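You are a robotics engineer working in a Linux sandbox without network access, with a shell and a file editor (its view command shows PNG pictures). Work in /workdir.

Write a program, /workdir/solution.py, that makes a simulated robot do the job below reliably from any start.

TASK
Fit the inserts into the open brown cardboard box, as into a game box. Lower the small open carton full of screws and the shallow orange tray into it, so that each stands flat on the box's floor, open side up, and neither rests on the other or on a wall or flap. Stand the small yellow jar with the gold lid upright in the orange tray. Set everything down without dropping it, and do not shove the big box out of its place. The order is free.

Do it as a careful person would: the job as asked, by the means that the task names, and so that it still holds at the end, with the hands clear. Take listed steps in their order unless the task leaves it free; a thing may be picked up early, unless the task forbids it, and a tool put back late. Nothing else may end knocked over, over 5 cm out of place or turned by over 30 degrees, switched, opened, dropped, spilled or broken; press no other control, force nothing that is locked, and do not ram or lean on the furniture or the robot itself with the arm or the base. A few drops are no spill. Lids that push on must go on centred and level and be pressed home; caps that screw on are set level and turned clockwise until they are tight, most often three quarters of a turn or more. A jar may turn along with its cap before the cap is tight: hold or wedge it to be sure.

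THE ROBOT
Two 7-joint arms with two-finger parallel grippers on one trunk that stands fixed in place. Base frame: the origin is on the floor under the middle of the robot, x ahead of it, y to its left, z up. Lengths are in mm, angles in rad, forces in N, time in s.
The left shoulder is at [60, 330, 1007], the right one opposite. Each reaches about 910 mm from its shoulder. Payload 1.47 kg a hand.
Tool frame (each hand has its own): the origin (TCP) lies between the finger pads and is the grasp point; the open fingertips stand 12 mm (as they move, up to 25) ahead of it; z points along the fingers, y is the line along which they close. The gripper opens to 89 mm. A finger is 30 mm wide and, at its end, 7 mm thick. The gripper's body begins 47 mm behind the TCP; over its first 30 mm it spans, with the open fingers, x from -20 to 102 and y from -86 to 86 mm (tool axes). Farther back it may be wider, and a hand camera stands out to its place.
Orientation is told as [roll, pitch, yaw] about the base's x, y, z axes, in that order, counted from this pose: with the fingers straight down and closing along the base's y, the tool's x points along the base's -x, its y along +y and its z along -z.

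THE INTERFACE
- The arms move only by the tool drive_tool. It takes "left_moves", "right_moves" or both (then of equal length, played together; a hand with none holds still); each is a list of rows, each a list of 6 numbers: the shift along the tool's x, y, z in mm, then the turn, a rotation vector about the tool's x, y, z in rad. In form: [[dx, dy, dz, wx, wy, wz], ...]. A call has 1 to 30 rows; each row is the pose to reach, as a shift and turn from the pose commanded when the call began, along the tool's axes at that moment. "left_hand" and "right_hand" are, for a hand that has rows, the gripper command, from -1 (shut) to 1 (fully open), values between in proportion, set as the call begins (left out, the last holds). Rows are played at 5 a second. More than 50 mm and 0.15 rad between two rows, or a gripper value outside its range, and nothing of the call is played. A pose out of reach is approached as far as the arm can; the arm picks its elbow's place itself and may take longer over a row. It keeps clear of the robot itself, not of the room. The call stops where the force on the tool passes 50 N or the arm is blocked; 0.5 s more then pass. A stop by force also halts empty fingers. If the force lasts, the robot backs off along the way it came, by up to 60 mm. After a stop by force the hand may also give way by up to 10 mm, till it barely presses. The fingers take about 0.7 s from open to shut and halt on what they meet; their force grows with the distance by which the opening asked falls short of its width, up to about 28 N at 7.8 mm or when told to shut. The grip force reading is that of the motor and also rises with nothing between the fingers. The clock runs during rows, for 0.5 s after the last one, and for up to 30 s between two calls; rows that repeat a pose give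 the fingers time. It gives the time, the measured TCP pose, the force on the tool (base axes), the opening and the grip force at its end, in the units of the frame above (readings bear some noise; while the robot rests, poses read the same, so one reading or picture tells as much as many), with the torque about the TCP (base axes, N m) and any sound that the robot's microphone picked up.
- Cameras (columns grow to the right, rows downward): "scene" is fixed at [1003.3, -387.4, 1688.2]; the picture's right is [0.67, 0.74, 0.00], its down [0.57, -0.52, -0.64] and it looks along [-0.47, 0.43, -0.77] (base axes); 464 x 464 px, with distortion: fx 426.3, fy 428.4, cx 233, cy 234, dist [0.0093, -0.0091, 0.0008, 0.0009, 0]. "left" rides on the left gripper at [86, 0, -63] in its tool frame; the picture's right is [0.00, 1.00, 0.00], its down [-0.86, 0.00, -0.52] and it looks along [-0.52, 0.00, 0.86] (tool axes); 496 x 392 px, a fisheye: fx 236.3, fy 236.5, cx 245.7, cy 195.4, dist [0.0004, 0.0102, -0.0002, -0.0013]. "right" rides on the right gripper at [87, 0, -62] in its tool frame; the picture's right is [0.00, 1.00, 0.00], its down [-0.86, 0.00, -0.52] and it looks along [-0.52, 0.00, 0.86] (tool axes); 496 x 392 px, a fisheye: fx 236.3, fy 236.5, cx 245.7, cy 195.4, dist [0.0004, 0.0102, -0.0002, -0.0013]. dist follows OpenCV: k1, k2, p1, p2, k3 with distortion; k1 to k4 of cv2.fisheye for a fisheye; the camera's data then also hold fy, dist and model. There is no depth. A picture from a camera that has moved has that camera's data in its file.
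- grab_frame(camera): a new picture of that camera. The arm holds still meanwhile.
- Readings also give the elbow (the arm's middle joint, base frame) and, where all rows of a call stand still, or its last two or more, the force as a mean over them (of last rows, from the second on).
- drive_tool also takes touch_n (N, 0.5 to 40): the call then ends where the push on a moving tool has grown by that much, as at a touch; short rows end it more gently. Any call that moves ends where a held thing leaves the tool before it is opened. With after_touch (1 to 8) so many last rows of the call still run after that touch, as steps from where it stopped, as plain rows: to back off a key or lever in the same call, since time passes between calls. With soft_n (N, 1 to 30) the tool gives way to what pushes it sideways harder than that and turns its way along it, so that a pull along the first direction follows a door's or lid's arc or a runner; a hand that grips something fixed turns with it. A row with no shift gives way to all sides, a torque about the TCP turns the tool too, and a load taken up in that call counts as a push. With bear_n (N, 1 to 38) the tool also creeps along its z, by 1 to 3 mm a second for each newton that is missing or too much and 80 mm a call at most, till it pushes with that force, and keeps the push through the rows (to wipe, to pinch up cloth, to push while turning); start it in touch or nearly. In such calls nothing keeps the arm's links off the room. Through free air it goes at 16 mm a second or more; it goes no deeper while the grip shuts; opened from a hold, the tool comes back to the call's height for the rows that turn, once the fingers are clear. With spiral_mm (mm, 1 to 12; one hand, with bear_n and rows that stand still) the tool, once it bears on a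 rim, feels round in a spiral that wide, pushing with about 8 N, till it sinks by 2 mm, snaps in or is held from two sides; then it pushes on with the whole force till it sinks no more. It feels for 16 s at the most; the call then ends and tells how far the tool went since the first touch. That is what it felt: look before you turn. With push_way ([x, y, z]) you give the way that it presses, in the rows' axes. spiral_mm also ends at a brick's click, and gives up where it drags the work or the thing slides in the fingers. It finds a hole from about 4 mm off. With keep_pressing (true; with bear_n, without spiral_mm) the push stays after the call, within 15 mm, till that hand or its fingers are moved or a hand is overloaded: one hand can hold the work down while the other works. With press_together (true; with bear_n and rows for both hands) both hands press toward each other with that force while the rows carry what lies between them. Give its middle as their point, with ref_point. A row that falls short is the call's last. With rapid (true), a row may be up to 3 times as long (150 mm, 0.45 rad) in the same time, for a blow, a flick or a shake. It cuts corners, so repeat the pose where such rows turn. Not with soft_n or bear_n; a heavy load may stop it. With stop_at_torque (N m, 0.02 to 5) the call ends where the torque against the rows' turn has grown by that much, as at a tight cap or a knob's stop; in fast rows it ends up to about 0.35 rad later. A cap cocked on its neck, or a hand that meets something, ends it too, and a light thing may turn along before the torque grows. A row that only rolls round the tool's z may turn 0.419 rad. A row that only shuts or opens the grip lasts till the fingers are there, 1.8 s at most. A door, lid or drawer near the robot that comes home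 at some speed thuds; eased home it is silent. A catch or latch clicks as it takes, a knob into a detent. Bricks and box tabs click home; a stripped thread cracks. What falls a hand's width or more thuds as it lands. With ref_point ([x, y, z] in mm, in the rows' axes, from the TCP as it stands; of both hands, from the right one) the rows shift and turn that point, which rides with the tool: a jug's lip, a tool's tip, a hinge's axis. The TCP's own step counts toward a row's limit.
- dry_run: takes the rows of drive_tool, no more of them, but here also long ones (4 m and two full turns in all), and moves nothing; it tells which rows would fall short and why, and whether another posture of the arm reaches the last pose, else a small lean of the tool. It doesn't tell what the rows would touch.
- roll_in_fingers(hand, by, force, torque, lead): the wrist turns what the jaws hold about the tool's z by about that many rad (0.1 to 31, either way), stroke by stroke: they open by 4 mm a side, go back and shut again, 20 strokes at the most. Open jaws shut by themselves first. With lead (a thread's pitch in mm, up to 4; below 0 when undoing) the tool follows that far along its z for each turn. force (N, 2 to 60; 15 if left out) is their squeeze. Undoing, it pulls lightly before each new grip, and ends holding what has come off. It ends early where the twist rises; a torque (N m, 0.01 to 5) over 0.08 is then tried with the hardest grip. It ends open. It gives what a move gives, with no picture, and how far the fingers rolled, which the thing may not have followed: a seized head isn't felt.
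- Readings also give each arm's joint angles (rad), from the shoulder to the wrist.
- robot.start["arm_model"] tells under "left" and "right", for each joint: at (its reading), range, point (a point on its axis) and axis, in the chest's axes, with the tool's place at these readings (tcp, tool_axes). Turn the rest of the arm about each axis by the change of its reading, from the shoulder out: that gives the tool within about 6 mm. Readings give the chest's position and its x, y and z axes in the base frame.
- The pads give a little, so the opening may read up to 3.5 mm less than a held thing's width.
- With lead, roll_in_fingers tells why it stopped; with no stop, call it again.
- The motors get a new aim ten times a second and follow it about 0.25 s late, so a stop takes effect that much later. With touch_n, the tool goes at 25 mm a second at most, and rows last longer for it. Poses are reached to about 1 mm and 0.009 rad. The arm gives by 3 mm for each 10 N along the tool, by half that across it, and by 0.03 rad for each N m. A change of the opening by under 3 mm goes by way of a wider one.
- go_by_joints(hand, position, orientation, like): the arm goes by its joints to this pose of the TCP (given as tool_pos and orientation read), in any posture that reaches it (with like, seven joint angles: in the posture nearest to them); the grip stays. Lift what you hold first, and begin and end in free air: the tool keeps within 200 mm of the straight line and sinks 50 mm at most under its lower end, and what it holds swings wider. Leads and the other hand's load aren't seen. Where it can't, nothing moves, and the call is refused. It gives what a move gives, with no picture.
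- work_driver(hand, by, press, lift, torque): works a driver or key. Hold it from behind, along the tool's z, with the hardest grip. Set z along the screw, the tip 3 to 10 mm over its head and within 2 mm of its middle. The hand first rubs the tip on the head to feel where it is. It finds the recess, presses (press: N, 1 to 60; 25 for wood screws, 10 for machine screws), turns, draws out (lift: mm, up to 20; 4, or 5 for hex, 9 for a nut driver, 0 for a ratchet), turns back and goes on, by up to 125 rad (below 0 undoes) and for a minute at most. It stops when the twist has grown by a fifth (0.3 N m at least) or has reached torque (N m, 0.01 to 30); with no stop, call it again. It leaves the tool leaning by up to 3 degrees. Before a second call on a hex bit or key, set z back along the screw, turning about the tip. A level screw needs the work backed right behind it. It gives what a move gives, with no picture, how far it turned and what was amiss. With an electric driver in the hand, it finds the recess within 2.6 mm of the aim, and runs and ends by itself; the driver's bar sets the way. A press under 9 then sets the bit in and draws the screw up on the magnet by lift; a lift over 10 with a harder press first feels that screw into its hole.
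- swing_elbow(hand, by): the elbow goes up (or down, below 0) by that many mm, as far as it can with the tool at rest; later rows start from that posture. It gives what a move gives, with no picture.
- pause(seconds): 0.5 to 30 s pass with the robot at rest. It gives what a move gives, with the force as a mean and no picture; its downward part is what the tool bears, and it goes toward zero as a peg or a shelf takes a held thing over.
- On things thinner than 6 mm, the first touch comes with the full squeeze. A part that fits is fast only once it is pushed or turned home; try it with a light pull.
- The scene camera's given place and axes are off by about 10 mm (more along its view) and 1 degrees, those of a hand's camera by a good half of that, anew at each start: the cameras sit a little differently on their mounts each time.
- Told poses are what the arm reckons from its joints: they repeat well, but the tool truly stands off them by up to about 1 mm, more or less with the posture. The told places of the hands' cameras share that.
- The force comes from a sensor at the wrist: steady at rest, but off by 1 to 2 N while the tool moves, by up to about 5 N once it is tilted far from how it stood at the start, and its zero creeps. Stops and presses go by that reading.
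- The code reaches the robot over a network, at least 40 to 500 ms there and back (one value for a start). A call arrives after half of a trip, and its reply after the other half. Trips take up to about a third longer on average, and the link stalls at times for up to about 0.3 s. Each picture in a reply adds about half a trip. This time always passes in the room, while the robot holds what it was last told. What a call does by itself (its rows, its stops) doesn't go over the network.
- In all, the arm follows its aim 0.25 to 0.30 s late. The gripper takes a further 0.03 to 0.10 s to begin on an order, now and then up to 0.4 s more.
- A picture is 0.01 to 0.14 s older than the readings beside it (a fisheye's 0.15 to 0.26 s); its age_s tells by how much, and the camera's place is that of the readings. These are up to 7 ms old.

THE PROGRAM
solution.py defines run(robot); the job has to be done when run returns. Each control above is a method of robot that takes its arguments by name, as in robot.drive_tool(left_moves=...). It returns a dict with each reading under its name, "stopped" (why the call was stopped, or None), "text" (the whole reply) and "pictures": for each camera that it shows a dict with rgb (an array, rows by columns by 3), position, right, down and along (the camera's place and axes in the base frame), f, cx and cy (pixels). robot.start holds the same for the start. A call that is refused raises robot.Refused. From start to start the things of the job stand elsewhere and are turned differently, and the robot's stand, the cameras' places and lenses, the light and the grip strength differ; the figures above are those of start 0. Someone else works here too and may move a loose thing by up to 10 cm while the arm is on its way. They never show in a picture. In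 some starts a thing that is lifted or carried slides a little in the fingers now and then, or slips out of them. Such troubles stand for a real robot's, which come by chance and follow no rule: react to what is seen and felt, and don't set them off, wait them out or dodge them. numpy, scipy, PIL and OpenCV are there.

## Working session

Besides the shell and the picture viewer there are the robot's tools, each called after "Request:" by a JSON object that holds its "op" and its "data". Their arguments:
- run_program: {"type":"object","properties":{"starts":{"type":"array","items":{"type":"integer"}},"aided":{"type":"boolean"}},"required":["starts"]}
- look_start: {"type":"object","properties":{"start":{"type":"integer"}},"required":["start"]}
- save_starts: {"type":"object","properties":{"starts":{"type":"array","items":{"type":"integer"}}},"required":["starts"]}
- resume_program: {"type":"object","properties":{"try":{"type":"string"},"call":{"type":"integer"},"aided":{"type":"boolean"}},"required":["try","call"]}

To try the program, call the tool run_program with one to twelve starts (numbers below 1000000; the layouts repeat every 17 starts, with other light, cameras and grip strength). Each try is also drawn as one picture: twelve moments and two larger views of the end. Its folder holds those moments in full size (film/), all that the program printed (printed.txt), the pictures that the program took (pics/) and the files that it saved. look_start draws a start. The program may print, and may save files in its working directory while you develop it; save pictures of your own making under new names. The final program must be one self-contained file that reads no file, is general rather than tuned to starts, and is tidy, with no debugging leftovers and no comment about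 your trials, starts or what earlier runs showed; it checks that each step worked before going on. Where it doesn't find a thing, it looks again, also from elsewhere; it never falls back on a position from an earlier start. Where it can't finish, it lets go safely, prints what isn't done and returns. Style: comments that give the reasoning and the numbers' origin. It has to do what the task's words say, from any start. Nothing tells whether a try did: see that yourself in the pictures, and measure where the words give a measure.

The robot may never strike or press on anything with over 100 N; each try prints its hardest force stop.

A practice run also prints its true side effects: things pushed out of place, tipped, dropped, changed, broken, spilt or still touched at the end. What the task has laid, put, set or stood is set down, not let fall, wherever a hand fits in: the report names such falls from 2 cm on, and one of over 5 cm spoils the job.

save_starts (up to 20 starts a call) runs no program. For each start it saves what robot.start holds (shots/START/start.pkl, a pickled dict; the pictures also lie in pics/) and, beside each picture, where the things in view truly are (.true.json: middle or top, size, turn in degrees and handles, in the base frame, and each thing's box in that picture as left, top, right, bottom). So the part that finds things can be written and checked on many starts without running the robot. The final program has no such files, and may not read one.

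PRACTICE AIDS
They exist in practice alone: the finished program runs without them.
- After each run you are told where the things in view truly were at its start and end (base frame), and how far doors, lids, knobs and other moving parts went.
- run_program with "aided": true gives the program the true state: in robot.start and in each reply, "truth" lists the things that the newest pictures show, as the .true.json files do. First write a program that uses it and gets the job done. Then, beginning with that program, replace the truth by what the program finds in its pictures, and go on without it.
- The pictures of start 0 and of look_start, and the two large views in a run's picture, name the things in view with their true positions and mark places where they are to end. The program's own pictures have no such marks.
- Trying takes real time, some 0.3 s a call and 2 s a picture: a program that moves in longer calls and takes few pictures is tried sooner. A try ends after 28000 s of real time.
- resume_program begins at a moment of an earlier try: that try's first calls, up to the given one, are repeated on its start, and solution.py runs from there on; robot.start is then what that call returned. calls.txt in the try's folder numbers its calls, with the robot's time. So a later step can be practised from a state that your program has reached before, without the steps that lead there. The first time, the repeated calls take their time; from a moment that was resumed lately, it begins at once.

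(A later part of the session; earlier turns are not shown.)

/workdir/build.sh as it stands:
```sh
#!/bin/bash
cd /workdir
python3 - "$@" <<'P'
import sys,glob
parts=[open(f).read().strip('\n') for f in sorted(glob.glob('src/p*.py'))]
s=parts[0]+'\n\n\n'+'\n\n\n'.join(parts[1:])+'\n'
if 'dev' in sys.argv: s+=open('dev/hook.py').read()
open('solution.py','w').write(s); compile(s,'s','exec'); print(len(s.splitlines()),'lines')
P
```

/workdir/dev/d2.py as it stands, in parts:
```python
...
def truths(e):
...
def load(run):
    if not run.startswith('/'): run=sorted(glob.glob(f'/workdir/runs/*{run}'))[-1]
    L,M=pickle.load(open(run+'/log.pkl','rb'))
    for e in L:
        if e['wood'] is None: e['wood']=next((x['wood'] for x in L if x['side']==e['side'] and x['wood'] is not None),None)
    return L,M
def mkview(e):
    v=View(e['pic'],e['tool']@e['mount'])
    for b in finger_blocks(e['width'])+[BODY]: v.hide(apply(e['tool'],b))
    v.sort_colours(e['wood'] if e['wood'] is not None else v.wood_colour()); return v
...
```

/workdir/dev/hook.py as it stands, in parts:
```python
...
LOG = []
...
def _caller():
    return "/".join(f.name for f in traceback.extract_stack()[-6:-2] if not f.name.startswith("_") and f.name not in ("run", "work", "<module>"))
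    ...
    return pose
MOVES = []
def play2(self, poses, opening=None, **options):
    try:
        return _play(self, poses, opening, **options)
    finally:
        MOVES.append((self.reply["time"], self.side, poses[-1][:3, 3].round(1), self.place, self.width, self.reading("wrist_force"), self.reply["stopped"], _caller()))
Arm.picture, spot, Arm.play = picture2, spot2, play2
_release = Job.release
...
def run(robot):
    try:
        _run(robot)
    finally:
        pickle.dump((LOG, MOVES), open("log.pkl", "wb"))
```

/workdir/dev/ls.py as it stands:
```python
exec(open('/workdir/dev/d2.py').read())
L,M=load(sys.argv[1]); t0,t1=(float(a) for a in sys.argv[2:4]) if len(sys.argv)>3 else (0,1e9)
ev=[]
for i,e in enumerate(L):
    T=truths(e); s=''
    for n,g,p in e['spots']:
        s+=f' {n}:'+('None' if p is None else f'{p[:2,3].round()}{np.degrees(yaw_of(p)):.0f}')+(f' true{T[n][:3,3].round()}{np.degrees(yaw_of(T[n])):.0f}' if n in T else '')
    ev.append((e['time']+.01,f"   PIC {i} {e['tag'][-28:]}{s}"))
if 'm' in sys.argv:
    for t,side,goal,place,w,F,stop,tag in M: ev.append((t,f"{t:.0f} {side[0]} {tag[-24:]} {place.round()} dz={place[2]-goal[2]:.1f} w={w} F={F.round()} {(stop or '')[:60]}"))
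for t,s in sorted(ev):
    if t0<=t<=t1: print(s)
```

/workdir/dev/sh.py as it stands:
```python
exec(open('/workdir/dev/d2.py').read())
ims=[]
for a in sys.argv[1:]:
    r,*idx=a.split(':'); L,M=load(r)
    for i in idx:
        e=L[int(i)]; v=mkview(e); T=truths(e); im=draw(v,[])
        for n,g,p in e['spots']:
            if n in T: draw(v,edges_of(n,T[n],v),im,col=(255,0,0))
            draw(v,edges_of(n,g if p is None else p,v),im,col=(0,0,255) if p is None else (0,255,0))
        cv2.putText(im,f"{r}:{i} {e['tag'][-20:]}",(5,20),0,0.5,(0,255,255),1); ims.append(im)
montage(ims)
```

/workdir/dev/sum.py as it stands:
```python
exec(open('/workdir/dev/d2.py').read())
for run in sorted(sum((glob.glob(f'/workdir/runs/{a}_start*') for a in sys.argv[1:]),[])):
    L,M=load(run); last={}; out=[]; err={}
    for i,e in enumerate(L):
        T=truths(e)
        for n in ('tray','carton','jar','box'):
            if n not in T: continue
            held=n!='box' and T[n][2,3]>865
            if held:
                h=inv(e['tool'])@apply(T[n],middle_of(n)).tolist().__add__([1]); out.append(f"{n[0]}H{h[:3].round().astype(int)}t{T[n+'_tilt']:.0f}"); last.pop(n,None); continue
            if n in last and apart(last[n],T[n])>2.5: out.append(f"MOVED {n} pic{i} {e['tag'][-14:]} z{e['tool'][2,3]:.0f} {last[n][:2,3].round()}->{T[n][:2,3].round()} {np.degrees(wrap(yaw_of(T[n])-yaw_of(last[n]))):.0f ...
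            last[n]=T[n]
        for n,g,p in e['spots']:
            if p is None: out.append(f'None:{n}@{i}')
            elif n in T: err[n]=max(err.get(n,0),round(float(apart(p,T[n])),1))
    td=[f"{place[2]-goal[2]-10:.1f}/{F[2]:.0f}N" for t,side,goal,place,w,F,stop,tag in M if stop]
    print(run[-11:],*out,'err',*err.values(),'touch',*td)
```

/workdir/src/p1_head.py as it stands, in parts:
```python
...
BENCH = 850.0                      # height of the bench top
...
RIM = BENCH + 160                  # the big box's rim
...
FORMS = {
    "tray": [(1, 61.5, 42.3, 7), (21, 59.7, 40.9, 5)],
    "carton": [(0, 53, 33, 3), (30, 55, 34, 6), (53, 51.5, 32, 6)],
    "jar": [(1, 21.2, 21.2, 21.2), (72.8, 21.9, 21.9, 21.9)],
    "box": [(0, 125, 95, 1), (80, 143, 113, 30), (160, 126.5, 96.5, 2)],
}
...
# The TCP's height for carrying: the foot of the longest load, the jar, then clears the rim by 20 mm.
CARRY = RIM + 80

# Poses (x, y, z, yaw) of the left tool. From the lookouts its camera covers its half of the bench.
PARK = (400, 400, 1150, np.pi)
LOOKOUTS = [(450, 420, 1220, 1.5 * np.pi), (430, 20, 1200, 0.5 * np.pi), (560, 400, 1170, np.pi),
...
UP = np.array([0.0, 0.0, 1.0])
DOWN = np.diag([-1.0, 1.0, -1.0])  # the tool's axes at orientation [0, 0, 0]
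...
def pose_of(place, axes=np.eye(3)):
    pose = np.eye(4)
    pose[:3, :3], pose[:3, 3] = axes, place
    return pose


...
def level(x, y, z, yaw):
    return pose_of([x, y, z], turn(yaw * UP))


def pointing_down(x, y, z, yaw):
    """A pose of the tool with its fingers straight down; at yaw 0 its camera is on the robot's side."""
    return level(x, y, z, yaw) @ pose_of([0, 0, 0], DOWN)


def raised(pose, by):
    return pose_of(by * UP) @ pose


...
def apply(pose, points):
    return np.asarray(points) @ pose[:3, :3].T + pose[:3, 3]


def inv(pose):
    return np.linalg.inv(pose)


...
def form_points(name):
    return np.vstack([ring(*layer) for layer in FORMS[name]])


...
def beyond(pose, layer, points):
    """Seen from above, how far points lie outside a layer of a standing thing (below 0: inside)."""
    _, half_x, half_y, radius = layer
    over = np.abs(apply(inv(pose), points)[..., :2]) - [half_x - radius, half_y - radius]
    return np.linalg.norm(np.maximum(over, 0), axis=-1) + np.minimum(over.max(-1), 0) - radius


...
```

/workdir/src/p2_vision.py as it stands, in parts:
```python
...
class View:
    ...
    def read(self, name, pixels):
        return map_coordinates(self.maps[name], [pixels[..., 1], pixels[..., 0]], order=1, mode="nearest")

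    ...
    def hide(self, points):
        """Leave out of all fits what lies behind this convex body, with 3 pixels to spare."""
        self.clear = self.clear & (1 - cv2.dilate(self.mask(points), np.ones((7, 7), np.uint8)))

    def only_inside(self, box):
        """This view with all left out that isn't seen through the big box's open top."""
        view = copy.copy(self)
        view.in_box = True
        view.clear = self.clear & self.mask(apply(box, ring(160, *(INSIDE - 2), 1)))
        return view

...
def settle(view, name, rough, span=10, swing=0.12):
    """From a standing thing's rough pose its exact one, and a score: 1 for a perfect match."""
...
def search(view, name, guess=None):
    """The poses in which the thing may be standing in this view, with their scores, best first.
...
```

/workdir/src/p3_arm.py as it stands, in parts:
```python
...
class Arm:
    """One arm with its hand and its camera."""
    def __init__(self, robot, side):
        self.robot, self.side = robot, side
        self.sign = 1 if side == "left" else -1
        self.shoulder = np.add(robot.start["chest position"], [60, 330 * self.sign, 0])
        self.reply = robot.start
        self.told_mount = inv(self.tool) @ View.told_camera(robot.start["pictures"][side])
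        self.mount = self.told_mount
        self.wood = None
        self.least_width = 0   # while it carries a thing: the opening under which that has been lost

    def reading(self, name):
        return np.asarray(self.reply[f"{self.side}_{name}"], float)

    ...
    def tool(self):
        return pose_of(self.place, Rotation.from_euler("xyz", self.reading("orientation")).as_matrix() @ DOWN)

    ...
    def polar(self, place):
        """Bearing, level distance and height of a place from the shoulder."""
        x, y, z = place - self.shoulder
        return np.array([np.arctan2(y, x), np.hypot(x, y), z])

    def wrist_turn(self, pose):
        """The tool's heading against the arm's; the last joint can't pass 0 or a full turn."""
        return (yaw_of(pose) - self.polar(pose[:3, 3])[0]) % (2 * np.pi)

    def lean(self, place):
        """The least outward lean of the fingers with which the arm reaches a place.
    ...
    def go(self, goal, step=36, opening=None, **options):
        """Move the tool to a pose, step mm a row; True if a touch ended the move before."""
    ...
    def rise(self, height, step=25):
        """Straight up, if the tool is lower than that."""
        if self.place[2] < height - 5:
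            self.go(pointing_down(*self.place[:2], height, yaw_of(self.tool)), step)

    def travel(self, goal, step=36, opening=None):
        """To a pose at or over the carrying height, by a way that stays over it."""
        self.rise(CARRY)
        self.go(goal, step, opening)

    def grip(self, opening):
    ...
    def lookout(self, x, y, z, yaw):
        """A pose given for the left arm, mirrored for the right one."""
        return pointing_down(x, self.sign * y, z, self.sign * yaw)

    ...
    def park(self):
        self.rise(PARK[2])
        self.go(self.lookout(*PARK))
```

```bash
cd /workdir && sed -i 's/held=n!=.box. and T\[n\]\[2,3\]>865/held=n!="box" and (T[n][2,3]>865 or (e["tag"].endswith("put_in") and apart(T[n],e["tool"])<{"tray":50,"carton":25,"jar":12}[n] and abs(e["width"]-{"tray":3,"carton":72,"jar":44}[n])<9))/' dev/sum.py && python3 dev/sum.py 008 | cut -c1-420; python3 dev/ls.py 008_start30 168 240 m | cut -c1-130; python3 dev/ls.py 008_start37 | sed -n 10,22p;  tail -c 900 runs/008_start30/calls.txt
```

```text
008_start18 MOVED tray pic8 see_again/look z897 [ 521. -222.]->[ 577. -198.] 2 tH[10 41 21]t4 cH[ 3  0 18]t0 jH[-1  0 21]t8 err 3.4 7.6 5.0 2.3 touch 5.8/0N 0.3/-0N 4.9/-5N 1.1/0N
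008_start19 MOVED tray pic7 see_again/look z881 [ 254. -216.]->[ 230. -162.] -1 tH[12 41 20]t0 cH[ 5  1 13]t0 jH[ 0  0 22]t0 err 0.3 3.8 0.9 1.5 touch -0.4/0N 0.0/-6N 0.9/0N
008_start20 tH[12 41 21]t0 cH[ 4  0 14]t0 jH[ 0  0 22]t0 err 0.5 4.3 2.7 1.9 touch 0.7/1N 0.9/-5N 1.1/0N
008_start21 MOVED tray pic7 see_again/look z896 [ 592. -235.]->[ 643. -184.] 3 tH[11 41 20]t9 cH[ 3  0 18]t0 jH[ 0 -1 22]t14 err 0.7 2.9 2.1 0.7 touch 5.4/1N -0.1/0N 4.7/-6N 1.6/0N
008_start23 tH[12 42 21]t9 cH[ 4  0 14]t0 jH[ 0  0 22]t14 err 0.5 2.6 2.2 1.3 touch 0.0/1N 0.7/-5N 1.7/0N
008_start25 tH[15 42 21]t0 cH[ 5  0 14]t0 jH[ 0  1 22]t0 err 1.5 5.3 1.5 1.5 touch 0.1/0N 0.7/-4N 0.9/0N
008_start26 tH[10 41 21]t0 tH[10 41 21]t0 cH[ 4  0 14]t0 jH[ 0  0 22]t0 err 43.6 2.9 2.2 1.8 touch 0.6/-0N 0.6/-5N 1.1/-0N
008_start30 tH[11 41 20]t4 cH[ 4  0 13]t0 err 0.5 3.1 2.0 1.5 touch 0.1/1N -0.1/-5N 0.1/0N
008_start32 tH[11 41 20]t0 cH[ 5 -1 14]t0 jH[-1  0 22]t2 err 1.4 2.6 3.1 1.8 touch -0.2/1N 1.2/-4N 1.3/1N
008_start33 tH[ 13 -41  21]t7 cH[ 5  0 14]t3 jH[ 1  0 22]t3 err 1.2 3.2 3.6 3.8 touch 0.6/1N 0.5/-5N 0.7/0N
008_start36 MOVED tray pic7 see_again/look z897 [ 254. -216.]->[ 276. -298.] -1 tH[13 41 21]t1 cH[ 5  0 16]t2 jH[ 2  1 21]t0 err 0.4 2.6 1.9 1.3 touch 5.9/1N 0.0/1N 3.8/-5N 1.1/0N
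008_start37 tH[11 41 20]t0 None:carton@13 None:carton@16 None:carton@18 None:carton@20 None:carton@24 None:carton@26 None:carton@27 None:carton@36 None:carton@38 None:carton@43 None:carton@45 cH[ 3 -1 13]t0 jH[-1  0 21]t0 err 2.0 4.4 3.7 1.6 touch 0.0/0N -0.2/-5N 0.9/0N
170 l use_nearer/use/park/go [ 399.  400. 1150.] dz=-0.2 w=88.7 F=[ 0. -0.  0.] 
172 r pick/find/travel/go [ 550. -412. 1090.] dz=0.2 w=88.7 F=[ 0. -0.  0.] 
   PIC 17 insert/pick/find/look jar:[ 551. -410.]-0 true[ 550. -410.  850.]-90
175 r insert/pick/travel/go [ 551. -410. 1090.] dz=0.2 w=69.5 F=[ 0. -0. -0.] 
177 r insert/pick/go [ 551. -410.  978.] dz=-0.5 w=69.5 F=[ 0. -0.  0.] 
   PIC 18 insert/pick/see_again/look jar:[ 550. -410.]-0 true[ 550. -410.  850.]-90
179 r insert/pick/go [ 551. -410.  974.] dz=0.5 w=69.5 F=[ 0. -0. -0.] 
183 r insert/pick/go [ 550. -409.  908.] dz=-0.3 w=69.5 F=[ 0. -0.  0.] 
   PIC 19 insert/pick/see_again/look jar:[ 551. -410.]-0 true[ 550. -410.  850.]-90
186 r insert/pick/grip [ 550. -409.  908.] dz=0.1 w=44.4 F=[ 0. -0.  0.] 
188 r insert/go [ 550. -410.  928.] dz=-0.5 w=44.4 F=[ 0. -0. -1.] 
191 r _into_box/travel/rise/go [ 550. -410. 1091.] dz=0.6 w=44.4 F=[-0. -0. -1.] 
195 r /look_into_box/travel/go [ 626.  -85. 1092.] dz=-2.6 w=44.4 F=[-0. -0. -1.] 
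196 r /look_into_box/travel/go [ 625.  -80. 1093.] dz=-2.4 w=44.4 F=[ 0. -0. -1.] 
197 r /look_into_box/travel/go [ 625.  -75. 1092.] dz=-2.9 w=44.4 F=[-0. -1. -1.] 
201 r insert/lower/travel/go [ 549. -409. 1089.] dz=-0.9 w=44.4 F=[ 0. -0. -1.] 
209 r insert/lower/go [ 551. -409.  923.] dz=-0.2 w=44.4 F=[-0.  0. -1.] 
212 r insert/lower/go [ 551. -410.  908.] dz=10.1 w=44.4 F=[ 0. -0.  0.] stopped in row 11 (right hand): the force on the tool cha
   PIC 20 insert/release2
215 r rt/release2/release/grip [ 551. -410.  908.] dz=0.0 w=54.4 F=[ 0. -0.  0.] 
219 r release2/release/rise/go [ 550. -410. 1089.] dz=-0.6 w=54.4 F=[-0. -0.  0.] 
223 r /look_into_box/travel/go [ 625.  -86. 1112.] dz=-7.9 w=88.4 F=[ 0. -0. -0.] 
224 r /look_into_box/travel/go [ 624.  -75. 1113.] dz=-7.2 w=88.4 F=[ 0. -0. -0.] 
225 r /look_into_box/travel/go [ 622.  -67. 1113.] dz=-7.3 w=88.4 F=[-0.  0. -0.] 
226 r park/rise/go [ 622.  -69. 1135.] dz=-14.9 w=88.4 F=[ 0. -0.  0.] 
228 r park/rise/go [ 622.  -69. 1143.] dz=-7.0 w=88.4 F=[-0. -0. -0.] 
229 r park/rise/go [ 621.  -68. 1146.] dz=-3.5 w=88.4 F=[-0.  0. -0.] 
   PIC 9 insert/put_in/release2
   PIC 10 inspect/look_into_box/look tray:[244. -16.]172 true[240. -18. 856.]173
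   PIC 11 insert/pick/find/look carton:[244. 460.]9 true[241. 460. 850.]9
   PIC 12 insert/pick/see_again/look carton:[242. 460.]9 true[241. 460. 850.]9
   PIC 13 insert/pick/see_again/look carton:None true[241. 460. 850.]9
   PIC 14 insert/pick/find/look carton:[243. 460.]8 true[241. 460. 850.]9
   PIC 15 insert/pick/find/look carton:[243. 460.]8 true[241. 460. 850.]9
   PIC 16 insert/pick/find/look carton:None true[241. 460. 850.]9
   PIC 17 /guesses/views_of_bench/look
   PIC 18 insert/pick/find/look carton:None true[241. 460. 850.]9
   PIC 19 insert/pick/find/look carton:[243. 460.]9 true[241. 460. 850.]9
   PIC 20 insert/pick/find/look carton:None true[241. 460. 850.]9
   PIC 21 /guesses/views_of_bench/look
 133.0 s drive_tool
46 134.8 s drive_tool
47 137.6 s drive_tool
48 141.8 s drive_tool
49 142.4 s grab_frame
50 144.4 s drive_tool
51 152.8 s drive_tool
52 155.7 s drive_tool
53 156.2 s grab_frame
54 158.3 s drive_tool
55 162.1 s drive_tool
56 163.9 s drive_tool
57 164.3 s grab_frame
58 166.7 s drive_tool
59 170.3 s drive_tool
60 172.5 s drive_tool
61 172.9 s grab_frame
62 174.7 s drive_tool
63 177.2 s drive_tool
64 177.7 s grab_frame
65 179.4 s drive_tool
66 183.2 s drive_tool
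67 183.7 s grab_frame
68 186.5 s drive_tool
69 188.3 s drive_tool
70 190.8 s drive_tool
71 194.9 s drive_tool
72 196.1 s drive_tool
73 197.3 s drive_tool
74 201.3 s drive_tool
75 209.1 s drive_tool
76 212.2 s drive_tool
77 212.7 s grab_frame
78 214.8 s drive_tool
79 218.6 s drive_tool
80 222.7 s drive_tool
81 223.9 s drive_tool
82 225.1 s drive_tool
83 226.5 s drive_tool
84 228.2 s drive_tool
85 229.4 s drive_tool
```

```bash
cd /workdir && python3 dev/sh.py 008_start37:12:13:16 008_start26:8:9:5; python3 - <<'E'
s=open('/workdir/dev/hook.py').read()
s=s.replace('self.reply["stopped"], _caller()))','self.reply["stopped"], _caller()))\n        EXTRA.append((self.reading("joint angles"), self.reading("elbow"), self.reply["text"]))')
s=s.replace('MOVES = []','MOVES = []\nEXTRA = []').replace('pickle.dump((LOG, MOVES), open("log.pkl", "wb"))','pickle.dump((LOG, MOVES), open("log.pkl", "wb"))\n        pickle.dump(EXTRA, open("extra.pkl", "wb"))')
open('/workdir/dev/hook.py','w').write(s)
E
cat > solution.py <<'E'
import numpy as np
def run(robot):
    r=robot.start
    print(r['text'][:1500]); print(r['right_joint angles'], r['right_elbow'], r['right_orientation'])
E
python3 -c "
import pickle
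d=pickle.load(open('/workdir/shots/0/start.pkl','rb'))['arm_model']['right']
print([ (j['range']) for j in d['joints']] if 'joints' in d else d)"
```

```text
{'at': [1.19852, -0.61994, -0.45134, 1.87501, -0.26512, 1.82823, -2.38778], 'range': [[-3.05433, 3.05433], [-2.02458, 2.05949], [-3.05433, 3.05433], [-0.05236, 3.15905], [-3.05433, 3.05433], [-1.65806, 3.10669], [-3.05433, 3.05433]], 'point': [[60.0, -330.0, 0.0], [60.0, -330.0, 0.0], [-1.9, -488.6, 238.5], [33.4, -461.1, 265.9], [274.9, -262.3, 425.6], [274.9, -262.3, 425.6], [330.3, -210.3, 328.6]], 'axis': [[0.0, 0.0, 1.0], [-0.9315, 0.3637, 0.0], [-0.2113, -0.5412, 0.8139], [-0.7091, 0.658, 0.2534], [0.7051, 0.6617, 0.2549], [-0.6843, 0.7292, 0.0001], [0.0001, 0.0002, -1.0]], 'slides': [False, False, False, False, False, False, False], 'tcp': [330.4, -210.2, 178.8], 'tool_axes': [[-1.0, 0.0002, -0.0001], [0.0002, 1.0, 0.0002], [0.0001, 0.0002, -1.0]]}
```

Request:
{"op": "resume_program", "data": {"try": "008_start30", "call": 71}}

```text
start 30: the program ran to its end; ended at 195 s after 0 calls; force stops 0; side effects: wax jar is still touched; wax jar/cap is still touched; picture: runs/009_start30/film.png
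truly, at the start (base frame, mm): box of wood screws middle [683.0, 390.0, 876.0], turned 67.0 degrees; carton top [600.0, 50.0, 856.0], turned -90.0 degrees; orange sponge dish middle [622.0, -172.0, 861.0], turned -23.0 degrees; small wax jar middle [550.0, -410.0, 885.0], turned -90.0 degrees; orange sponge dish top [622.0, -172.0, 853.0], turned -23.0 degrees; wax jar lid middle [550.0, -410.0, 918.0], turned -90.0 degrees; open cardboard box middle [597.0, 48.0, 930.0], turned -90.0 degrees; lamp arm middle [758.0, -183.0, 862.0], turned -89.0 degrees
truly, at the end (base frame, mm): box of wood screws middle [574.0, 76.0, 882.0], turned 0.0 degrees; carton top [600.0, 50.0, 856.0], turned -90.0 degrees; orange sponge dish middle [584.0, -15.0, 867.0], turned 180.0 degrees; small wax jar middle [626.0, -85.0, 1070.0], turned -90.0 degrees; orange sponge dish top [584.0, -15.0, 859.0], turned 180.0 degrees; wax jar lid middle [626.0, -85.0, 1103.0], turned -90.0 degrees; open cardboard box middle [597.0, 48.0, 930.0], turned -90.0 degrees; brass hub cover middle [755.0, -10.0, 877.0], turned -89.0 degrees; lamp arm middle [758.0, -183.0, 862.0], turned -89.0 degrees; nail middle [820.0, 160.0, 932.0], slid to 0.0 (shut 0.0, open 26.0); pine block middle [820.0, 160.0, 885.0], turned -94.0 degrees; patched board middle [920.0, -100.0, 859.0], turned -84.0 degrees; solid wire splice middle [866.0, -290.0, 854.0], turned -82.0 degrees; red wire's sleeve middle [866.0, -290.0, 854.0], slid to 0.0 (shut -45.0, open 45.0); knurled brass nut middle [740.0, -420.0, 859.0], turned -90.0 degrees; solid wire splice middle [911.0, -300.0, 854.0], turned -95.0 degrees
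truly, parts that move: red wire's sleeve slides from -45 (shut) to 45 (open) mm: 0 at the start, 0 to 0 on the way, 0 at the end; blue wire's sleeve slides from -45 (shut) to 45 (open) mm: 0 at the start, 0 to 0 on the way, 0 at the end; nail slides from 0 (shut) to 26 (open) mm: 0 at the start, 0 to 0 on the way, 0 at the end
time: 194.9
left_tool_pos: [399.5, 400.0, 1149.4]
left_orientation: [-0.002, -0.002, 3.142]
left_wrist_force: [-0.1, -0.1, 0.1]
left_moment: [0.01, 0.0, 0.0]
left_grip_width: 88.7
left_gripper_force: 0.0
left_joint angles: [0.005, -0.408, -0.152, 1.908, -0.061, 1.637, -0.138]
left_elbow: [-8.2, 337.9, 1297.1]
right_tool_pos: [625.6, -84.8, 1092.2]
right_orientation: [-0.002, 0.004, 3.138]
right_wrist_force: [-0.2, -0.1, -0.6]
right_moment: [0.02, -0.03, -0.02]
right_grip_width: 44.4
right_gripper_force: 27.6
right_joint angles: [3.06, -0.948, -1.649, 0.766, -1.063, 1.955, 0.764]
right_elbow: [303.9, -297.1, 1175.1]
right hand out of reach, approached as far as the arm can: row 15 (row 15: joint 1 at its end (1 is at the shoulder); short by 18.0 mm and 0.0 rad)
right joints allow a turn about the tool's z of: [2.269, -3.84]
chest position: [0.0, 0.2, 1007.1]
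chest axes: [[1.0, 0.0, 0.0], [0.0, 1.0, 0.0], [0.0, 0.0, 1.0]]
[3.06, -0.948, -1.649, 0.766, -1.063, 1.955, 0.764] [303.9, -297.1, 1175.1] [-0.002, 0.004, 3.138]
```

View /workdir/dev/v.png

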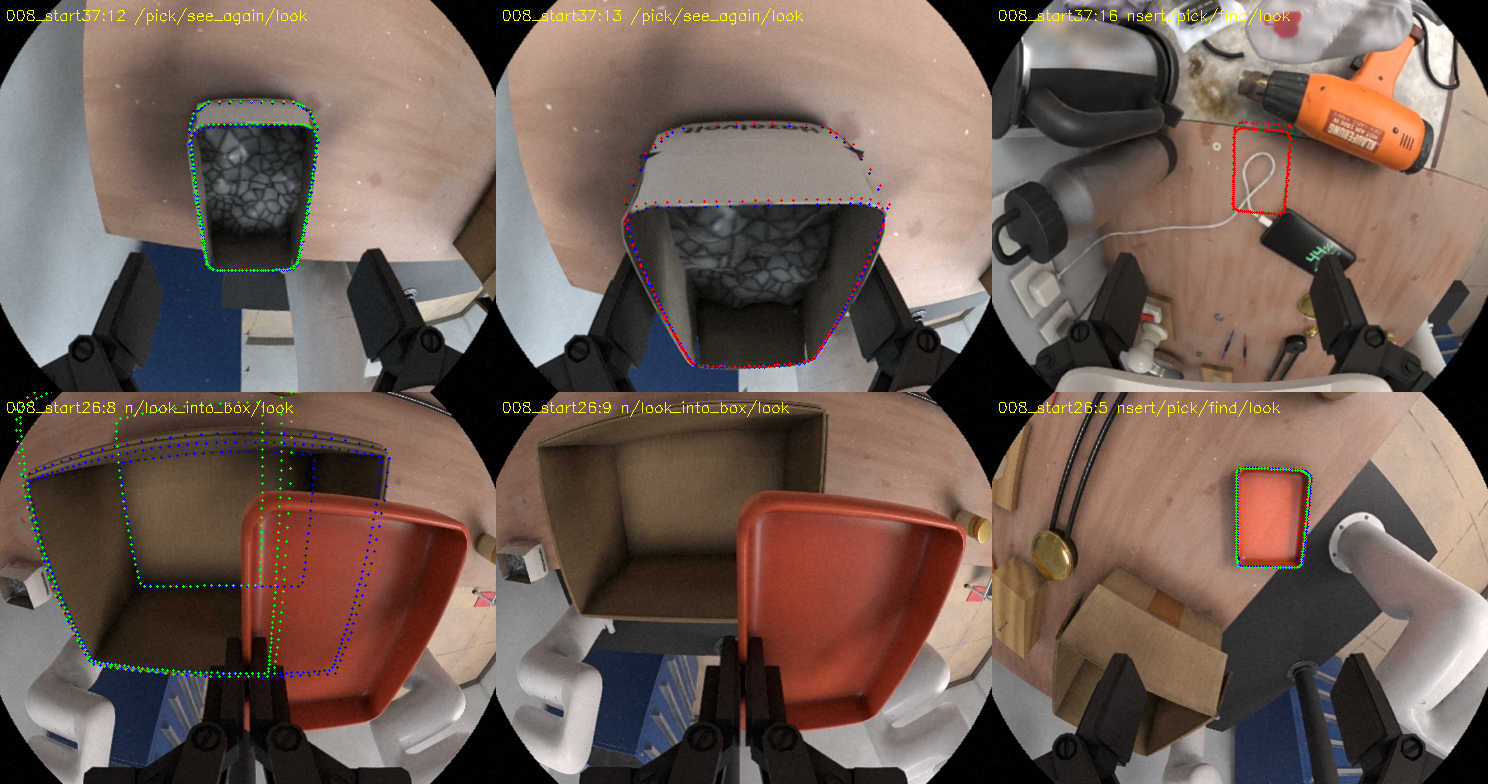

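```bash
cd /workdir && cat > dev/t.py <<'E'
exec(open('dev/d2.py').read())
from multiprocessing import Pool
cv2.setNumThreads(1)
def one(run):
    o=[]; L,M=load(run); last={}
    for i,e in enumerate(L):
        last.update(truths(e))
        if 'see_again' in e['tag']:
            n,g,p=e['spots'][0]; v=mkview(e); P,s,c=settle(v,n,last[n],6,.04)
            o.append((n+(' grasp' if e['tool'][2,3]<930 else ' hover'),run[-3:],i,s,c,apart(P,last[n])))
        if 'look_into_box' in e['tag']:
            v=mkview(e); h='empty'
            for n in ORDER:
                if n in last and e['width']<80 and abs(e['width']-{"tray":3,"carton":72,"jar":44}[n])<5: h=n; v.hide(apply(e['tool']@pose_of([{'tray':12,'carton':4,'jar':0}[n],41*np.sign((inv(e['tool'])@last[n])[1,3])*(n=='tray'),GRIPS[n].height],DOWN),form_points(n)))
            P,s,c=settle(v,'box',last['box']@level(2,-2,0,0),6,.02); o.append(('box '+h,run[-3:],i,s,c,apart(P,last['box'])))
    return o
with Pool(2) as p: O=sum(p.map(one,sum((glob.glob(f'/workdir/runs/{a}_*') for a in sys.argv[1:]),[])),[])
for k in sorted({o[0] for o in O}):
    Z=np.array([o[3:] for o in O if o[0]==k]); print(k,len(Z),'sup',np.sort(Z[:,0])[:4],'col',np.sort(Z[:,1])[:4],'err',np.sort(Z[:,2])[-3:])
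E
OMP_NUM_THREADS=1 python3 dev/t.py 007 008; python3 - <<'E'
import pickle,glob,numpy as np
np.set_printoptions(precision=1,suppress=True,linewidth=200)
for run in sorted(glob.glob('/workdir/runs/005*'))[:6]:
    L=pickle.load(open(run+'/log.pkl','rb')); o=''
    for tag,cam,st,r in L:
        if cam=='scene' or tag.split()[-1] not in('survey','look','done'): continue
        q=st[cam+'_joint angles']; p=np.array(st[cam+'_tool_pos'])-[60,330 if cam=='left' else -330,0]
        o+=f" {cam[0]}{np.array([q[0]-np.arctan2(p[1],p[0]),q[1],q[2]])}"
    print(o)
E
```

```text
box carton 17 sup [0.69 0.69 0.72 0.74] col [0.46 0.48 0.49 0.58] err [4.   4.18 4.21]
box empty 62 sup [0.56 0.66 0.68 0.71] col [0.37 0.47 0.55 0.56] err [3.62 3.93 4.22]
box jar 19 sup [0.76 0.8  0.81 0.83] col [0.5  0.52 0.53 0.54] err [1.78 2.24 3.57]
box tray 24 sup [0.61 0.63 0.63 0.65] col [0.26 0.32 0.43 0.46] err [1.97 2.14 5.13]
carton grasp 21 sup [0.39 0.48 0.49 0.52] col [0.34 0.37 0.43 0.44] err [1.55 1.61 3.38]
carton hover 21 sup [0.58 0.63 0.63 0.66] col [0.68 0.69 0.71 0.72] err [1.39 1.89 2.28]
jar grasp 20 sup [0.61 0.72 0.75 0.78] col [0.53 0.57 0.58 0.58] err [1.48 1.9  1.95]
jar hover 20 sup [0.76 0.81 0.81 0.83] col [0.65 0.66 0.66 0.67] err [0.94 0.98 0.99]
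tray grasp 26 sup [0.7  0.73 0.76 0.78] col [0.72 0.83 0.89 0.89] err [2.48 2.95 3.06]
tray hover 26 sup [0.83 0.85 0.87 0.88] col [0.9  0.91 0.92 0.92] err [2.25 2.62 3.26]
 l[ 0.2 -0.1 -0.1] r[ 0.3 -0.1 -0.3] r[ 0.   0.3 -0.1] r[ 0.1  0.6 -0.3] l[-0.1  0.6 -0.2] l[0.9 0.6 0.1] r[ 0.6  0.1 -0.7] r[ 0.1  0.6 -0.2]
 l[-0.4 -0.1  0.3] r[ 0.3 -0.1 -0.2] r[ 0.1  0.7 -0.3] r[-0.   0.6  0. ] l[-0.1  0.5  0.4] l[0.8 0.7 0.7] r[ 0.3  0.1 -0.3] r[-0.1  0.6  0.1]
 l[ 0.3 -0.1 -0.2] r[ 0.5 -0.1 -0.5] r[ 0.3 -0.8 -0.2] r[ 0.  -0.1 -0. ] l[-0.1 -0.2 -0.3] l[ 1.5 -0.4  0.2] r[ 0.7 -1.  -0.4] r[ 0.3 -0.1 -0.3]
 l[ 0.3 -0.1 -0.3] r[ 0.3 -0.1 -0.3] r[ 0.2  0.3 -0.2] r[ 0.   0.6 -0. ] l[-0.6  0.7 -0.2] l[ 0.8  0.5 -0.1] r[ 0.3  0.  -0.3] r[-0.1  0.6  0.1]
 l[ 0.2 -0.1 -0.1] r[ 0.5 -0.1 -0.5] r[ 0.2  0.7 -0.5] r[ 0.1  0.6 -0.2] l[ 0.2  0.2 -0.1] l[0.9 0.6 0.1] r[ 0.5  0.1 -0.5] r[ 0.   0.6 -0.1]
 l[ 0.1 -0.1 -0.1] r[ 0.3 -0.1 -0.3] r[ 0.2  0.4 -0.2] r[-0.   0.6  0. ] l[-0.4  0.7  0. ] l[0.7 0.2 0.2] r[ 0.3  0.1 -0.3] r[-0.1  0.6  0.2]
```

```bash
cd /workdir && python3 - <<'E'
s=open('/workdir/src/p4_job.py').read()
def rep(a,b):
    global s
    assert s.count(a)==1,(s.count(a),a); s=s.replace(a,b)
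def between(a,b,new):
    global s
    i=s.index(a); j=s.index(b,i); s=s[:i]+new+s[j:]
rep('''        # From so near, the plain forms match less well.
        seen = spot(view.only_inside(self.box) if name in self.inside else view, name, pose, 0.75)
        if seen is None:
            self.doubted.append(pose)
            raise''','''        seen = spot(view.only_inside(self.box) if name in self.inside else view, name, pose, strictness)
        if seen is None:
            if strictness > 0.7:
                self.doubted.append(pose)
            raise''')
rep('def see_again(self, name, pose):','def see_again(self, name, pose, strictness):')
rep('seen = self.see_again(name, pose)','seen = self.see_again(name, pose, 0.85)')
rep('''        # It may have been moved even now, so look once more before the fingers shut.
        if apart(self.see_again(name, seen), seen) > 7:''','''        # It may have been moved even now, so look once more. From so near, the plain forms match less well.
        if apart(self.see_again(name, seen, 0.55), seen) > 7:''')
rep('''            if not convincing("box", support, colour) or apart(box, self.box) > 6:''','''            if support < 0.53 or apart(box, self.box) > 6:''')
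rep('box, support, colour = settle(view, "box", self.box, 6, 0.02)','box, support, _ = settle(view, "box", self.box, 6, 0.02)')
rep('''        return raised(tool, CARRY - tool[2, 3])

    def look_into''','''        return raised(tool, HIGH - tool[2, 3])

    def look_into''')
rep('''                if name != "box" and beyond(self.box, FORMS["box"][0], guess[:3, 3]) < 0:
                    break
''','')
rep('''def likeliest(views, name):
    """The two best guesses at a thing's pose from these views of the whole bench."""
    # Far off, a thing is a few pixels wide and much else looks like it.
    found = [(support * colour * min(1, 550 / np.linalg.norm(pose[:3, 3] - view.eye)), pose)
             for view in views for pose, support, colour in search(view, name) if support * colour > 0.15]
    return [pose for _, pose in sorted(found, key=lambda item: -item[0])[:2]]


''','')
rep('yield from likeliest(views, name)','yield from self.likeliest(views, name)')
rep('for pose in likeliest(self.surveys','for pose in self.likeliest(self.surveys')
rep('''    def guesses(self''','''    def likeliest(self, views, name):
        """The two best guesses at a thing's pose from these views of the whole bench."""
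        def may_stand(place):
            # Within an arm's reach, and beside the box rather than among the tall things at the bench's back.
            return min(arm.lean(place + 40 * UP) for arm in self.arms) < 0.55 and (
                name == "box" or 0 < beyond(self.box, FORMS["box"][0], place) < 560)

        # Far off, a thing is a few pixels wide and much else looks like it.
        found = [(support * colour * min(1, 550 / np.linalg.norm(pose[:3, 3] - view.eye)), pose)
                 for view in views for pose, support, colour in search(view, name)
                 if support * colour > 0.15 and may_stand(pose[:3, 3])]
        return [pose for _, pose in sorted(found, key=lambda item: -item[0])[:2]]

    def guesses(self''')
open('/workdir/src/p4_job.py','w').write(s)
s=open('/workdir/src/p1_head.py').read()
rep('CARRY = RIM + 80\n','CARRY = RIM + 80\nHIGH = BENCH + 300   # the same for going to places not yet looked at: over all that stands on the bench\n')
rep('PARK = (400, 400, 1150, np.pi)','PARK = (400, 400, HIGH, np.pi)')
open('/workdir/src/p1_head.py','w').write(s)
E
./build.sh dev
cat > dev/jt.py <<'E'
exec(open('/workdir/dev/d2.py').read())
for run in sorted(sum((glob.glob(f'/workdir/runs/{a}') for a in sys.argv[2:]),[])):
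    L,M=load(run); X=pickle.load(open(run+'/extra.pkl','rb')); Z=[]
    for (t,side,goal,place,w,F,stop,tag),(q,el,text) in zip(M,X):
        sg=1 if side=='left' else -1; az=np.arctan2(place[1]-330*sg,place[0]-60)
        Z.append([q[0]+sg*az,q[2],q[4],el[2]])
        if sys.argv[1]==side[0] and (place[2]>1080): print(f'{t:.0f}',tag[-18:],place.round(),np.array([q[0]+sg*az,q[1],q[2],q[4]]),[l[:90] for l in text.split('\n') if 'reach' in l])
    Z=np.array(Z); print(run[-11:],'max dev',np.abs(Z[:,:3]).max(0),'elbow',Z[:,3].min(),'short',sum('reach' in x[2] for x in X))
E
```

```text
1133 lines
```

Request:
{"op": "run_program", "data": {"starts": [30], "aided": true}}

```text
start 30: the program ran to its end; ended at 234 s after 85 calls; force stops 0; side effects: none; picture: runs/010_start30/film.png
truly, at the start (base frame, mm): box of wood screws middle [683.0, 390.0, 876.0], turned 67.0 degrees; carton top [600.0, 50.0, 856.0], turned -90.0 degrees; orange sponge dish middle [622.0, -172.0, 861.0], turned -23.0 degrees; small wax jar middle [550.0, -410.0, 885.0], turned -90.0 degrees; orange sponge dish top [622.0, -172.0, 853.0], turned -23.0 degrees; wax jar lid middle [550.0, -410.0, 918.0], turned -90.0 degrees; open cardboard box middle [597.0, 48.0, 930.0], turned -90.0 degrees; lamp arm middle [758.0, -183.0, 862.0], turned -89.0 degrees
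truly, at the end (base frame, mm): box of wood screws middle [576.0, 76.0, 882.0], turned 0.0 degrees; carton top [600.0, 50.0, 856.0], turned -90.0 degrees; orange sponge dish middle [584.0, -15.0, 867.0], turned -180.0 degrees; small wax jar middle [550.0, -410.0, 885.0], turned -90.0 degrees; orange sponge dish top [584.0, -15.0, 859.0], turned -180.0 degrees; wax jar lid middle [550.0, -410.0, 918.0], turned -90.0 degrees; knurled brass nut middle [740.0, -420.0, 859.0], turned -90.0 degrees
truly, parts that move: nail slides from 0 (shut) to 26 (open) mm: 0 at the start, 0 to 0 on the way, 0 at the end; red wire's sleeve slides from -45 (shut) to 45 (open) mm: 0 at the start, 0 to 0 on the way, 0 at the end; blue wire's sleeve slides from -45 (shut) to 45 (open) mm: 0 at the start, 0 to 0 on the way, 0 at the end
jar: the right arm doesn't reach [ 600.   50. 1095.]
Giving up: the right arm doesn't reach [ 600.   50. 1120.]
Not done: the jar isn't seen standing in the box
```

```bash
cd /workdir && python3 dev/jt.py r '010_*'
```

```text
11 alibrate/travel/go [ 450. -420. 1220.] [ 0.52 -0.14 -0.45 -0.07] []
17 survey/park/go [ 400. -400. 1150.] [ 0.81 -0.51 -0.56 -0.26] []
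61 ick/find/travel/go [ 618. -217. 1151.] [ 0.39  0.52 -0.7   0.34] []
64 ert/pick/travel/go [ 616. -212. 1089.] [ 0.5   0.42 -0.7   0.27] []
80 box/travel/rise/go [ 616. -212. 1090.] [ 0.52  0.43 -0.74  0.29] []
86 into_box/travel/go [ 600.    9. 1094.] [ 0.4   0.8  -1.01  0.69] []
89 in/lower/travel/go [ 574.   26. 1090.] [ 0.37  0.81 -0.99  0.68] []
107 e2/release/rise/go [ 573.   27. 1090.] [ 0.39  0.79 -0.98  0.65] []
109 into_box/travel/go [ 600.   50. 1120.] [ 0.38  0.77 -0.98  0.69] []
111 use/park/rise/go [ 600.   49. 1150.] [ 0.41  0.72 -0.99  0.67] []
116 nearer/use/park/go [ 402. -400. 1150.] [ 1.28 -0.71 -0.78 -0.48] []
175 ick/find/travel/go [ 550. -413. 1150.] [ 2.04 -0.42 -1.66 -0.43] []
178 ert/pick/travel/go [ 551. -410. 1090.] [ 1.89 -0.43 -1.59 -0.42] []
193 box/travel/rise/go [ 550. -410. 1090.] [ 1.89 -0.41 -1.59 -0.41] []
198 into_box/travel/go [ 627.  -85. 1094.] [ 2.65 -0.95 -1.63 -1.08] ['right hand out of reach, approached as far as the arm can: row 15 (row 15: joint 1 at its ']
199 into_box/travel/go [ 626.  -77. 1094.] [ 2.63 -0.95 -1.62 -1.08] ['right hand out of reach, approached as far as the arm can: row 1 (row 1: joint 1 at its en']
200 into_box/travel/go [ 625.  -69. 1094.] [ 2.63 -0.95 -1.62 -1.08] ['right hand out of reach, approached as far as the arm can: row 1 (row 1: joint 1 at its en']
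204 rt/lower/travel/go [ 548. -409. 1090.] [ 2.03 -0.96 -1.22 -0.94] []
222 e2/release/rise/go [ 550. -410. 1090.] [ 2.03 -0.94 -1.23 -0.92] []
226 into_box/travel/go [ 627.  -97. 1111.] [ 2.68 -0.9  -1.71 -1.01] ['right hand out of reach, approached as far as the arm can: row 14 (row 14: joint 1 at its ']
227 into_box/travel/go [ 625.  -85. 1111.] [ 2.65 -0.9  -1.7  -1.01] ['right hand out of reach, approached as far as the arm can: row 1 (row 1: joint 1 at its en']
228 into_box/travel/go [ 624.  -74. 1112.] [ 2.65 -0.9  -1.7  -1.01] ['right hand out of reach, approached as far as the arm can: row 1 (row 1: joint 1 at its en']
230 park/rise/go [ 622.  -74. 1150.] [ 2.63 -0.84 -1.67 -1.01] []
234 park/go [ 400. -400. 1152.] [ 1.79 -1.09 -0.76 -0.8 ] []
010_start30 max dev [2.68 1.78 1.16] elbow 1124.0 short 6
```

```bash
cd /workdir && grep -E "^ *[0-9]+ (11[0-9]|17[0-9]|23[0-9])\." runs/010_start30/calls.txt | tr '\n' ';'; python3 - <<'E'
s=open('/workdir/src/p3_arm.py').read()
def rep(a,b):
    global s
    assert s.count(a)==1,(s.count(a),a); s=s.replace(a,b)
rep('''    def travel(self, goal, step=36, opening=None):
        """To a pose at or over the carrying height, by a way that stays over it."""
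        self.rise(CARRY)
        self.go(goal, step, opening)
''','''    def straighten(self):
        """Bring the elbow back over the line from shoulder to wrist.

        Left to itself it sags sideways from move to move, till the shoulder winds round to its stop.
        """
        if abs(self.reading("joint angles")[2]) > 0.25:
            self.reply = self.robot.swing_elbow(hand=self.side, by=200)
        joints = self.reading("joint angles")
        facing = -self.sign * self.polar(self.place)[0]
        if abs(joints[0] - facing) > 1.3 and not self.holding:
            self.go(self.lookout(*UNWIND))
            facing, wrist = -self.sign * self.polar(self.place)[0], self.wrist_turn(self.tool) - np.pi
            self.reply = self.robot.go_by_joints(
                hand=self.side, position=self.place.tolist(), orientation=self.reading("orientation").tolist(),
                like=[facing, -0.3, 0, 1.9, 0, 1.6, self.sign * wrist])

    def travel(self, goal, step=36, opening=None):
        """To a pose at or over the carrying height, by a way that stays over it."""
        self.rise(CARRY)
        self.straighten()
        self.go(goal, step, opening)
''')
rep('''        self.go(self.lookout(*PARK))''','''        self.travel(self.lookout(*PARK))''')
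open('/workdir/src/p3_arm.py','w').write(s)
s=open('/workdir/src/p1_head.py').read()
rep('PARK = (400, 400, HIGH, np.pi)\n','PARK = (400, 400, HIGH, np.pi)\nUNWIND = (420, 400, HIGH + 70, np.pi)   # a move by joints may sink 50 mm\n')
open('/workdir/src/p1_head.py','w').write(s)
E
./build.sh; cat >> solution.py <<'E'
def run(robot):
    a=Arm(robot,'right')
    def p(t): print(t,a.reply['time'],a.place,a.reading('joint angles'),a.reading('elbow'),a.reply['stopped'],[l for l in a.reply['text'].split('\n') if ':' not in l[:22]])
    p('0'); a.straighten(); p('1'); a.travel(pointing_down(600,50,1120,np.pi)); p('2'); a.straighten(); p('3'); a.park(); p('4')
E
sed -i 's/self.told_mount = inv(self.tool) @ View.told_camera(robot.start\["pictures"\]\[side\])/self.told_mount = None/' solution.py
```

```text
35 111.4 s drive_tool;36 115.9 s drive_tool;37 119.6 s drive_tool;60 173.1 s drive_tool;61 175.3 s drive_tool;62 175.7 s grab_frame;63 177.7 s drive_tool;85 233.5 s drive_tool;1114 lines
```

Request:
{"op": "resume_program", "data": {"try": "010_start30", "call": 85}}

```text
start 30: the program ran to its end; ended at 248 s after 5 calls; force stops 0; side effects: none; picture: runs/011_start30/film.png
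truly, at the start (base frame, mm): box of wood screws middle [683.0, 390.0, 876.0], turned 67.0 degrees; carton top [600.0, 50.0, 856.0], turned -90.0 degrees; orange sponge dish middle [622.0, -172.0, 861.0], turned -23.0 degrees; small wax jar middle [550.0, -410.0, 885.0], turned -90.0 degrees; orange sponge dish top [622.0, -172.0, 853.0], turned -23.0 degrees; wax jar lid middle [550.0, -410.0, 918.0], turned -90.0 degrees; open cardboard box middle [597.0, 48.0, 930.0], turned -90.0 degrees; lamp arm middle [758.0, -183.0, 862.0], turned -89.0 degrees
truly, at the end (base frame, mm): box of wood screws middle [576.0, 76.0, 882.0], turned 0.0 degrees; carton top [600.0, 50.0, 856.0], turned -90.0 degrees; orange sponge dish middle [584.0, -15.0, 867.0], turned -180.0 degrees; small wax jar middle [550.0, -410.0, 885.0], turned -90.0 degrees; wax jar lid middle [550.0, -410.0, 918.0], turned -90.0 degrees; knurled brass nut middle [740.0, -420.0, 859.0], turned -90.0 degrees
truly, parts that move: red wire's sleeve slides from -45 (shut) to 45 (open) mm: 0 at the start, 0 to 0 on the way, 0 at the end; blue wire's sleeve slides from -45 (shut) to 45 (open) mm: 0 at the start, 0 to 0 on the way, 0 at the end
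0 233.5 [ 400.  -399.6 1151.6] [ 1.588 -1.091 -0.764  1.805 -0.799  2.114  0.686] [  99.9 -572.1 1176.1] None ["right joints allow a turn about the tool's z of: [2.967, -3.84]"]
1 235.7 [ 399.9 -399.3 1152. ] [ 0.414 -0.452 -0.435  1.892 -0.188  1.667  0.003] [  -9.1 -384.2 1290.9] None ['right hand out of reach, approached as far as the arm can: row 1']
2 241.5 [ 598.8   49.9 1119.9] [ 0.567  0.62   0.098  0.789 -0.059  1.545  0.637] [ 237. -212. 1215.] None ["right joints allow a turn about the tool's z of: [2.443, -3.84]"]
3 241.5 [ 598.8   49.9 1119.9] [ 0.567  0.62   0.098  0.789 -0.059  1.545  0.637] [ 237. -212. 1215.] None ["right joints allow a turn about the tool's z of: [2.443, -3.84]"]
4 247.3 [ 399.7 -400.2 1150.2] [ 0.031 -0.41  -0.171  1.906 -0.068  1.637 -0.134] [  -8.8 -341.  1295.9] None ["right joints allow a turn about the tool's z of: [4.538, -4.189]"]
```

Request:
{"op": "resume_program", "data": {"try": "010_start30", "call": 61}}

```text
start 30: the program ran to its end; ended at 196 s after 8 calls; force stops 0; side effects: none; picture: runs/012_start30/film.png
truly, at the start (base frame, mm): box of wood screws middle [683.0, 390.0, 876.0], turned 67.0 degrees; carton top [600.0, 50.0, 856.0], turned -90.0 degrees; orange sponge dish middle [622.0, -172.0, 861.0], turned -23.0 degrees; small wax jar middle [550.0, -410.0, 885.0], turned -90.0 degrees; orange sponge dish top [622.0, -172.0, 853.0], turned -23.0 degrees; wax jar lid middle [550.0, -410.0, 918.0], turned -90.0 degrees; open cardboard box middle [597.0, 48.0, 930.0], turned -90.0 degrees; lamp arm middle [758.0, -183.0, 862.0], turned -89.0 degrees
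truly, at the end (base frame, mm): box of wood screws middle [576.0, 76.0, 882.0], turned 0.0 degrees; carton top [600.0, 50.0, 856.0], turned -90.0 degrees; orange sponge dish middle [584.0, -15.0, 867.0], turned -180.0 degrees; small wax jar middle [550.0, -410.0, 885.0], turned -90.0 degrees; wax jar lid middle [550.0, -410.0, 918.0], turned -90.0 degrees; knurled brass nut middle [740.0, -420.0, 859.0], turned -90.0 degrees
truly, parts that move: red wire's sleeve slides from -45 (shut) to 45 (open) mm: 0 at the start, 0 to 0 on the way, 0 at the end; blue wire's sleeve slides from -45 (shut) to 45 (open) mm: 0 at the start, 0 to 0 on the way, 0 at the end
0 175.3 [ 550.  -412.6 1150.5] [ 1.871 -0.421 -1.66   1.354 -0.426  1.733  0.133] [ 146.9 -433.1 1272.1] None ["right joints allow a turn about the tool's z of: [3.142, -3.491]"]
1 182.9 [ 420.3 -399.8 1220.2] [-0.185 -0.246 -0.007  1.557  0.002  1.829 -0.197] [  40.  -327.  1304.1] None []
2 187.2 [ 600.6   49.5 1119.5] [ 0.485  0.641  0.274  0.768 -0.178  1.56   0.677] [ 243.9 -217.  1211.9] None ["right joints allow a turn about the tool's z of: [2.443, -3.84]"]
3 188.5 [ 600.7   49.2 1119.7] [ 0.485  0.641  0.274  0.768 -0.178  1.56   0.677] [ 243.9 -217.  1211.9] None ['right hand out of reach, approached as far as the arm can: row 1']
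4 195.5 [ 399.4 -399.9 1151.3] [-0.176 -0.398 -0.017  1.901 -0.009  1.642 -0.194] [  -5.1 -318.9 1297.2] None ["right joints allow a turn about the tool's z of: [3.491, -4.189]"]
```

```bash
cd /workdir && ./build.sh dev
```

```text
1151 lines
```

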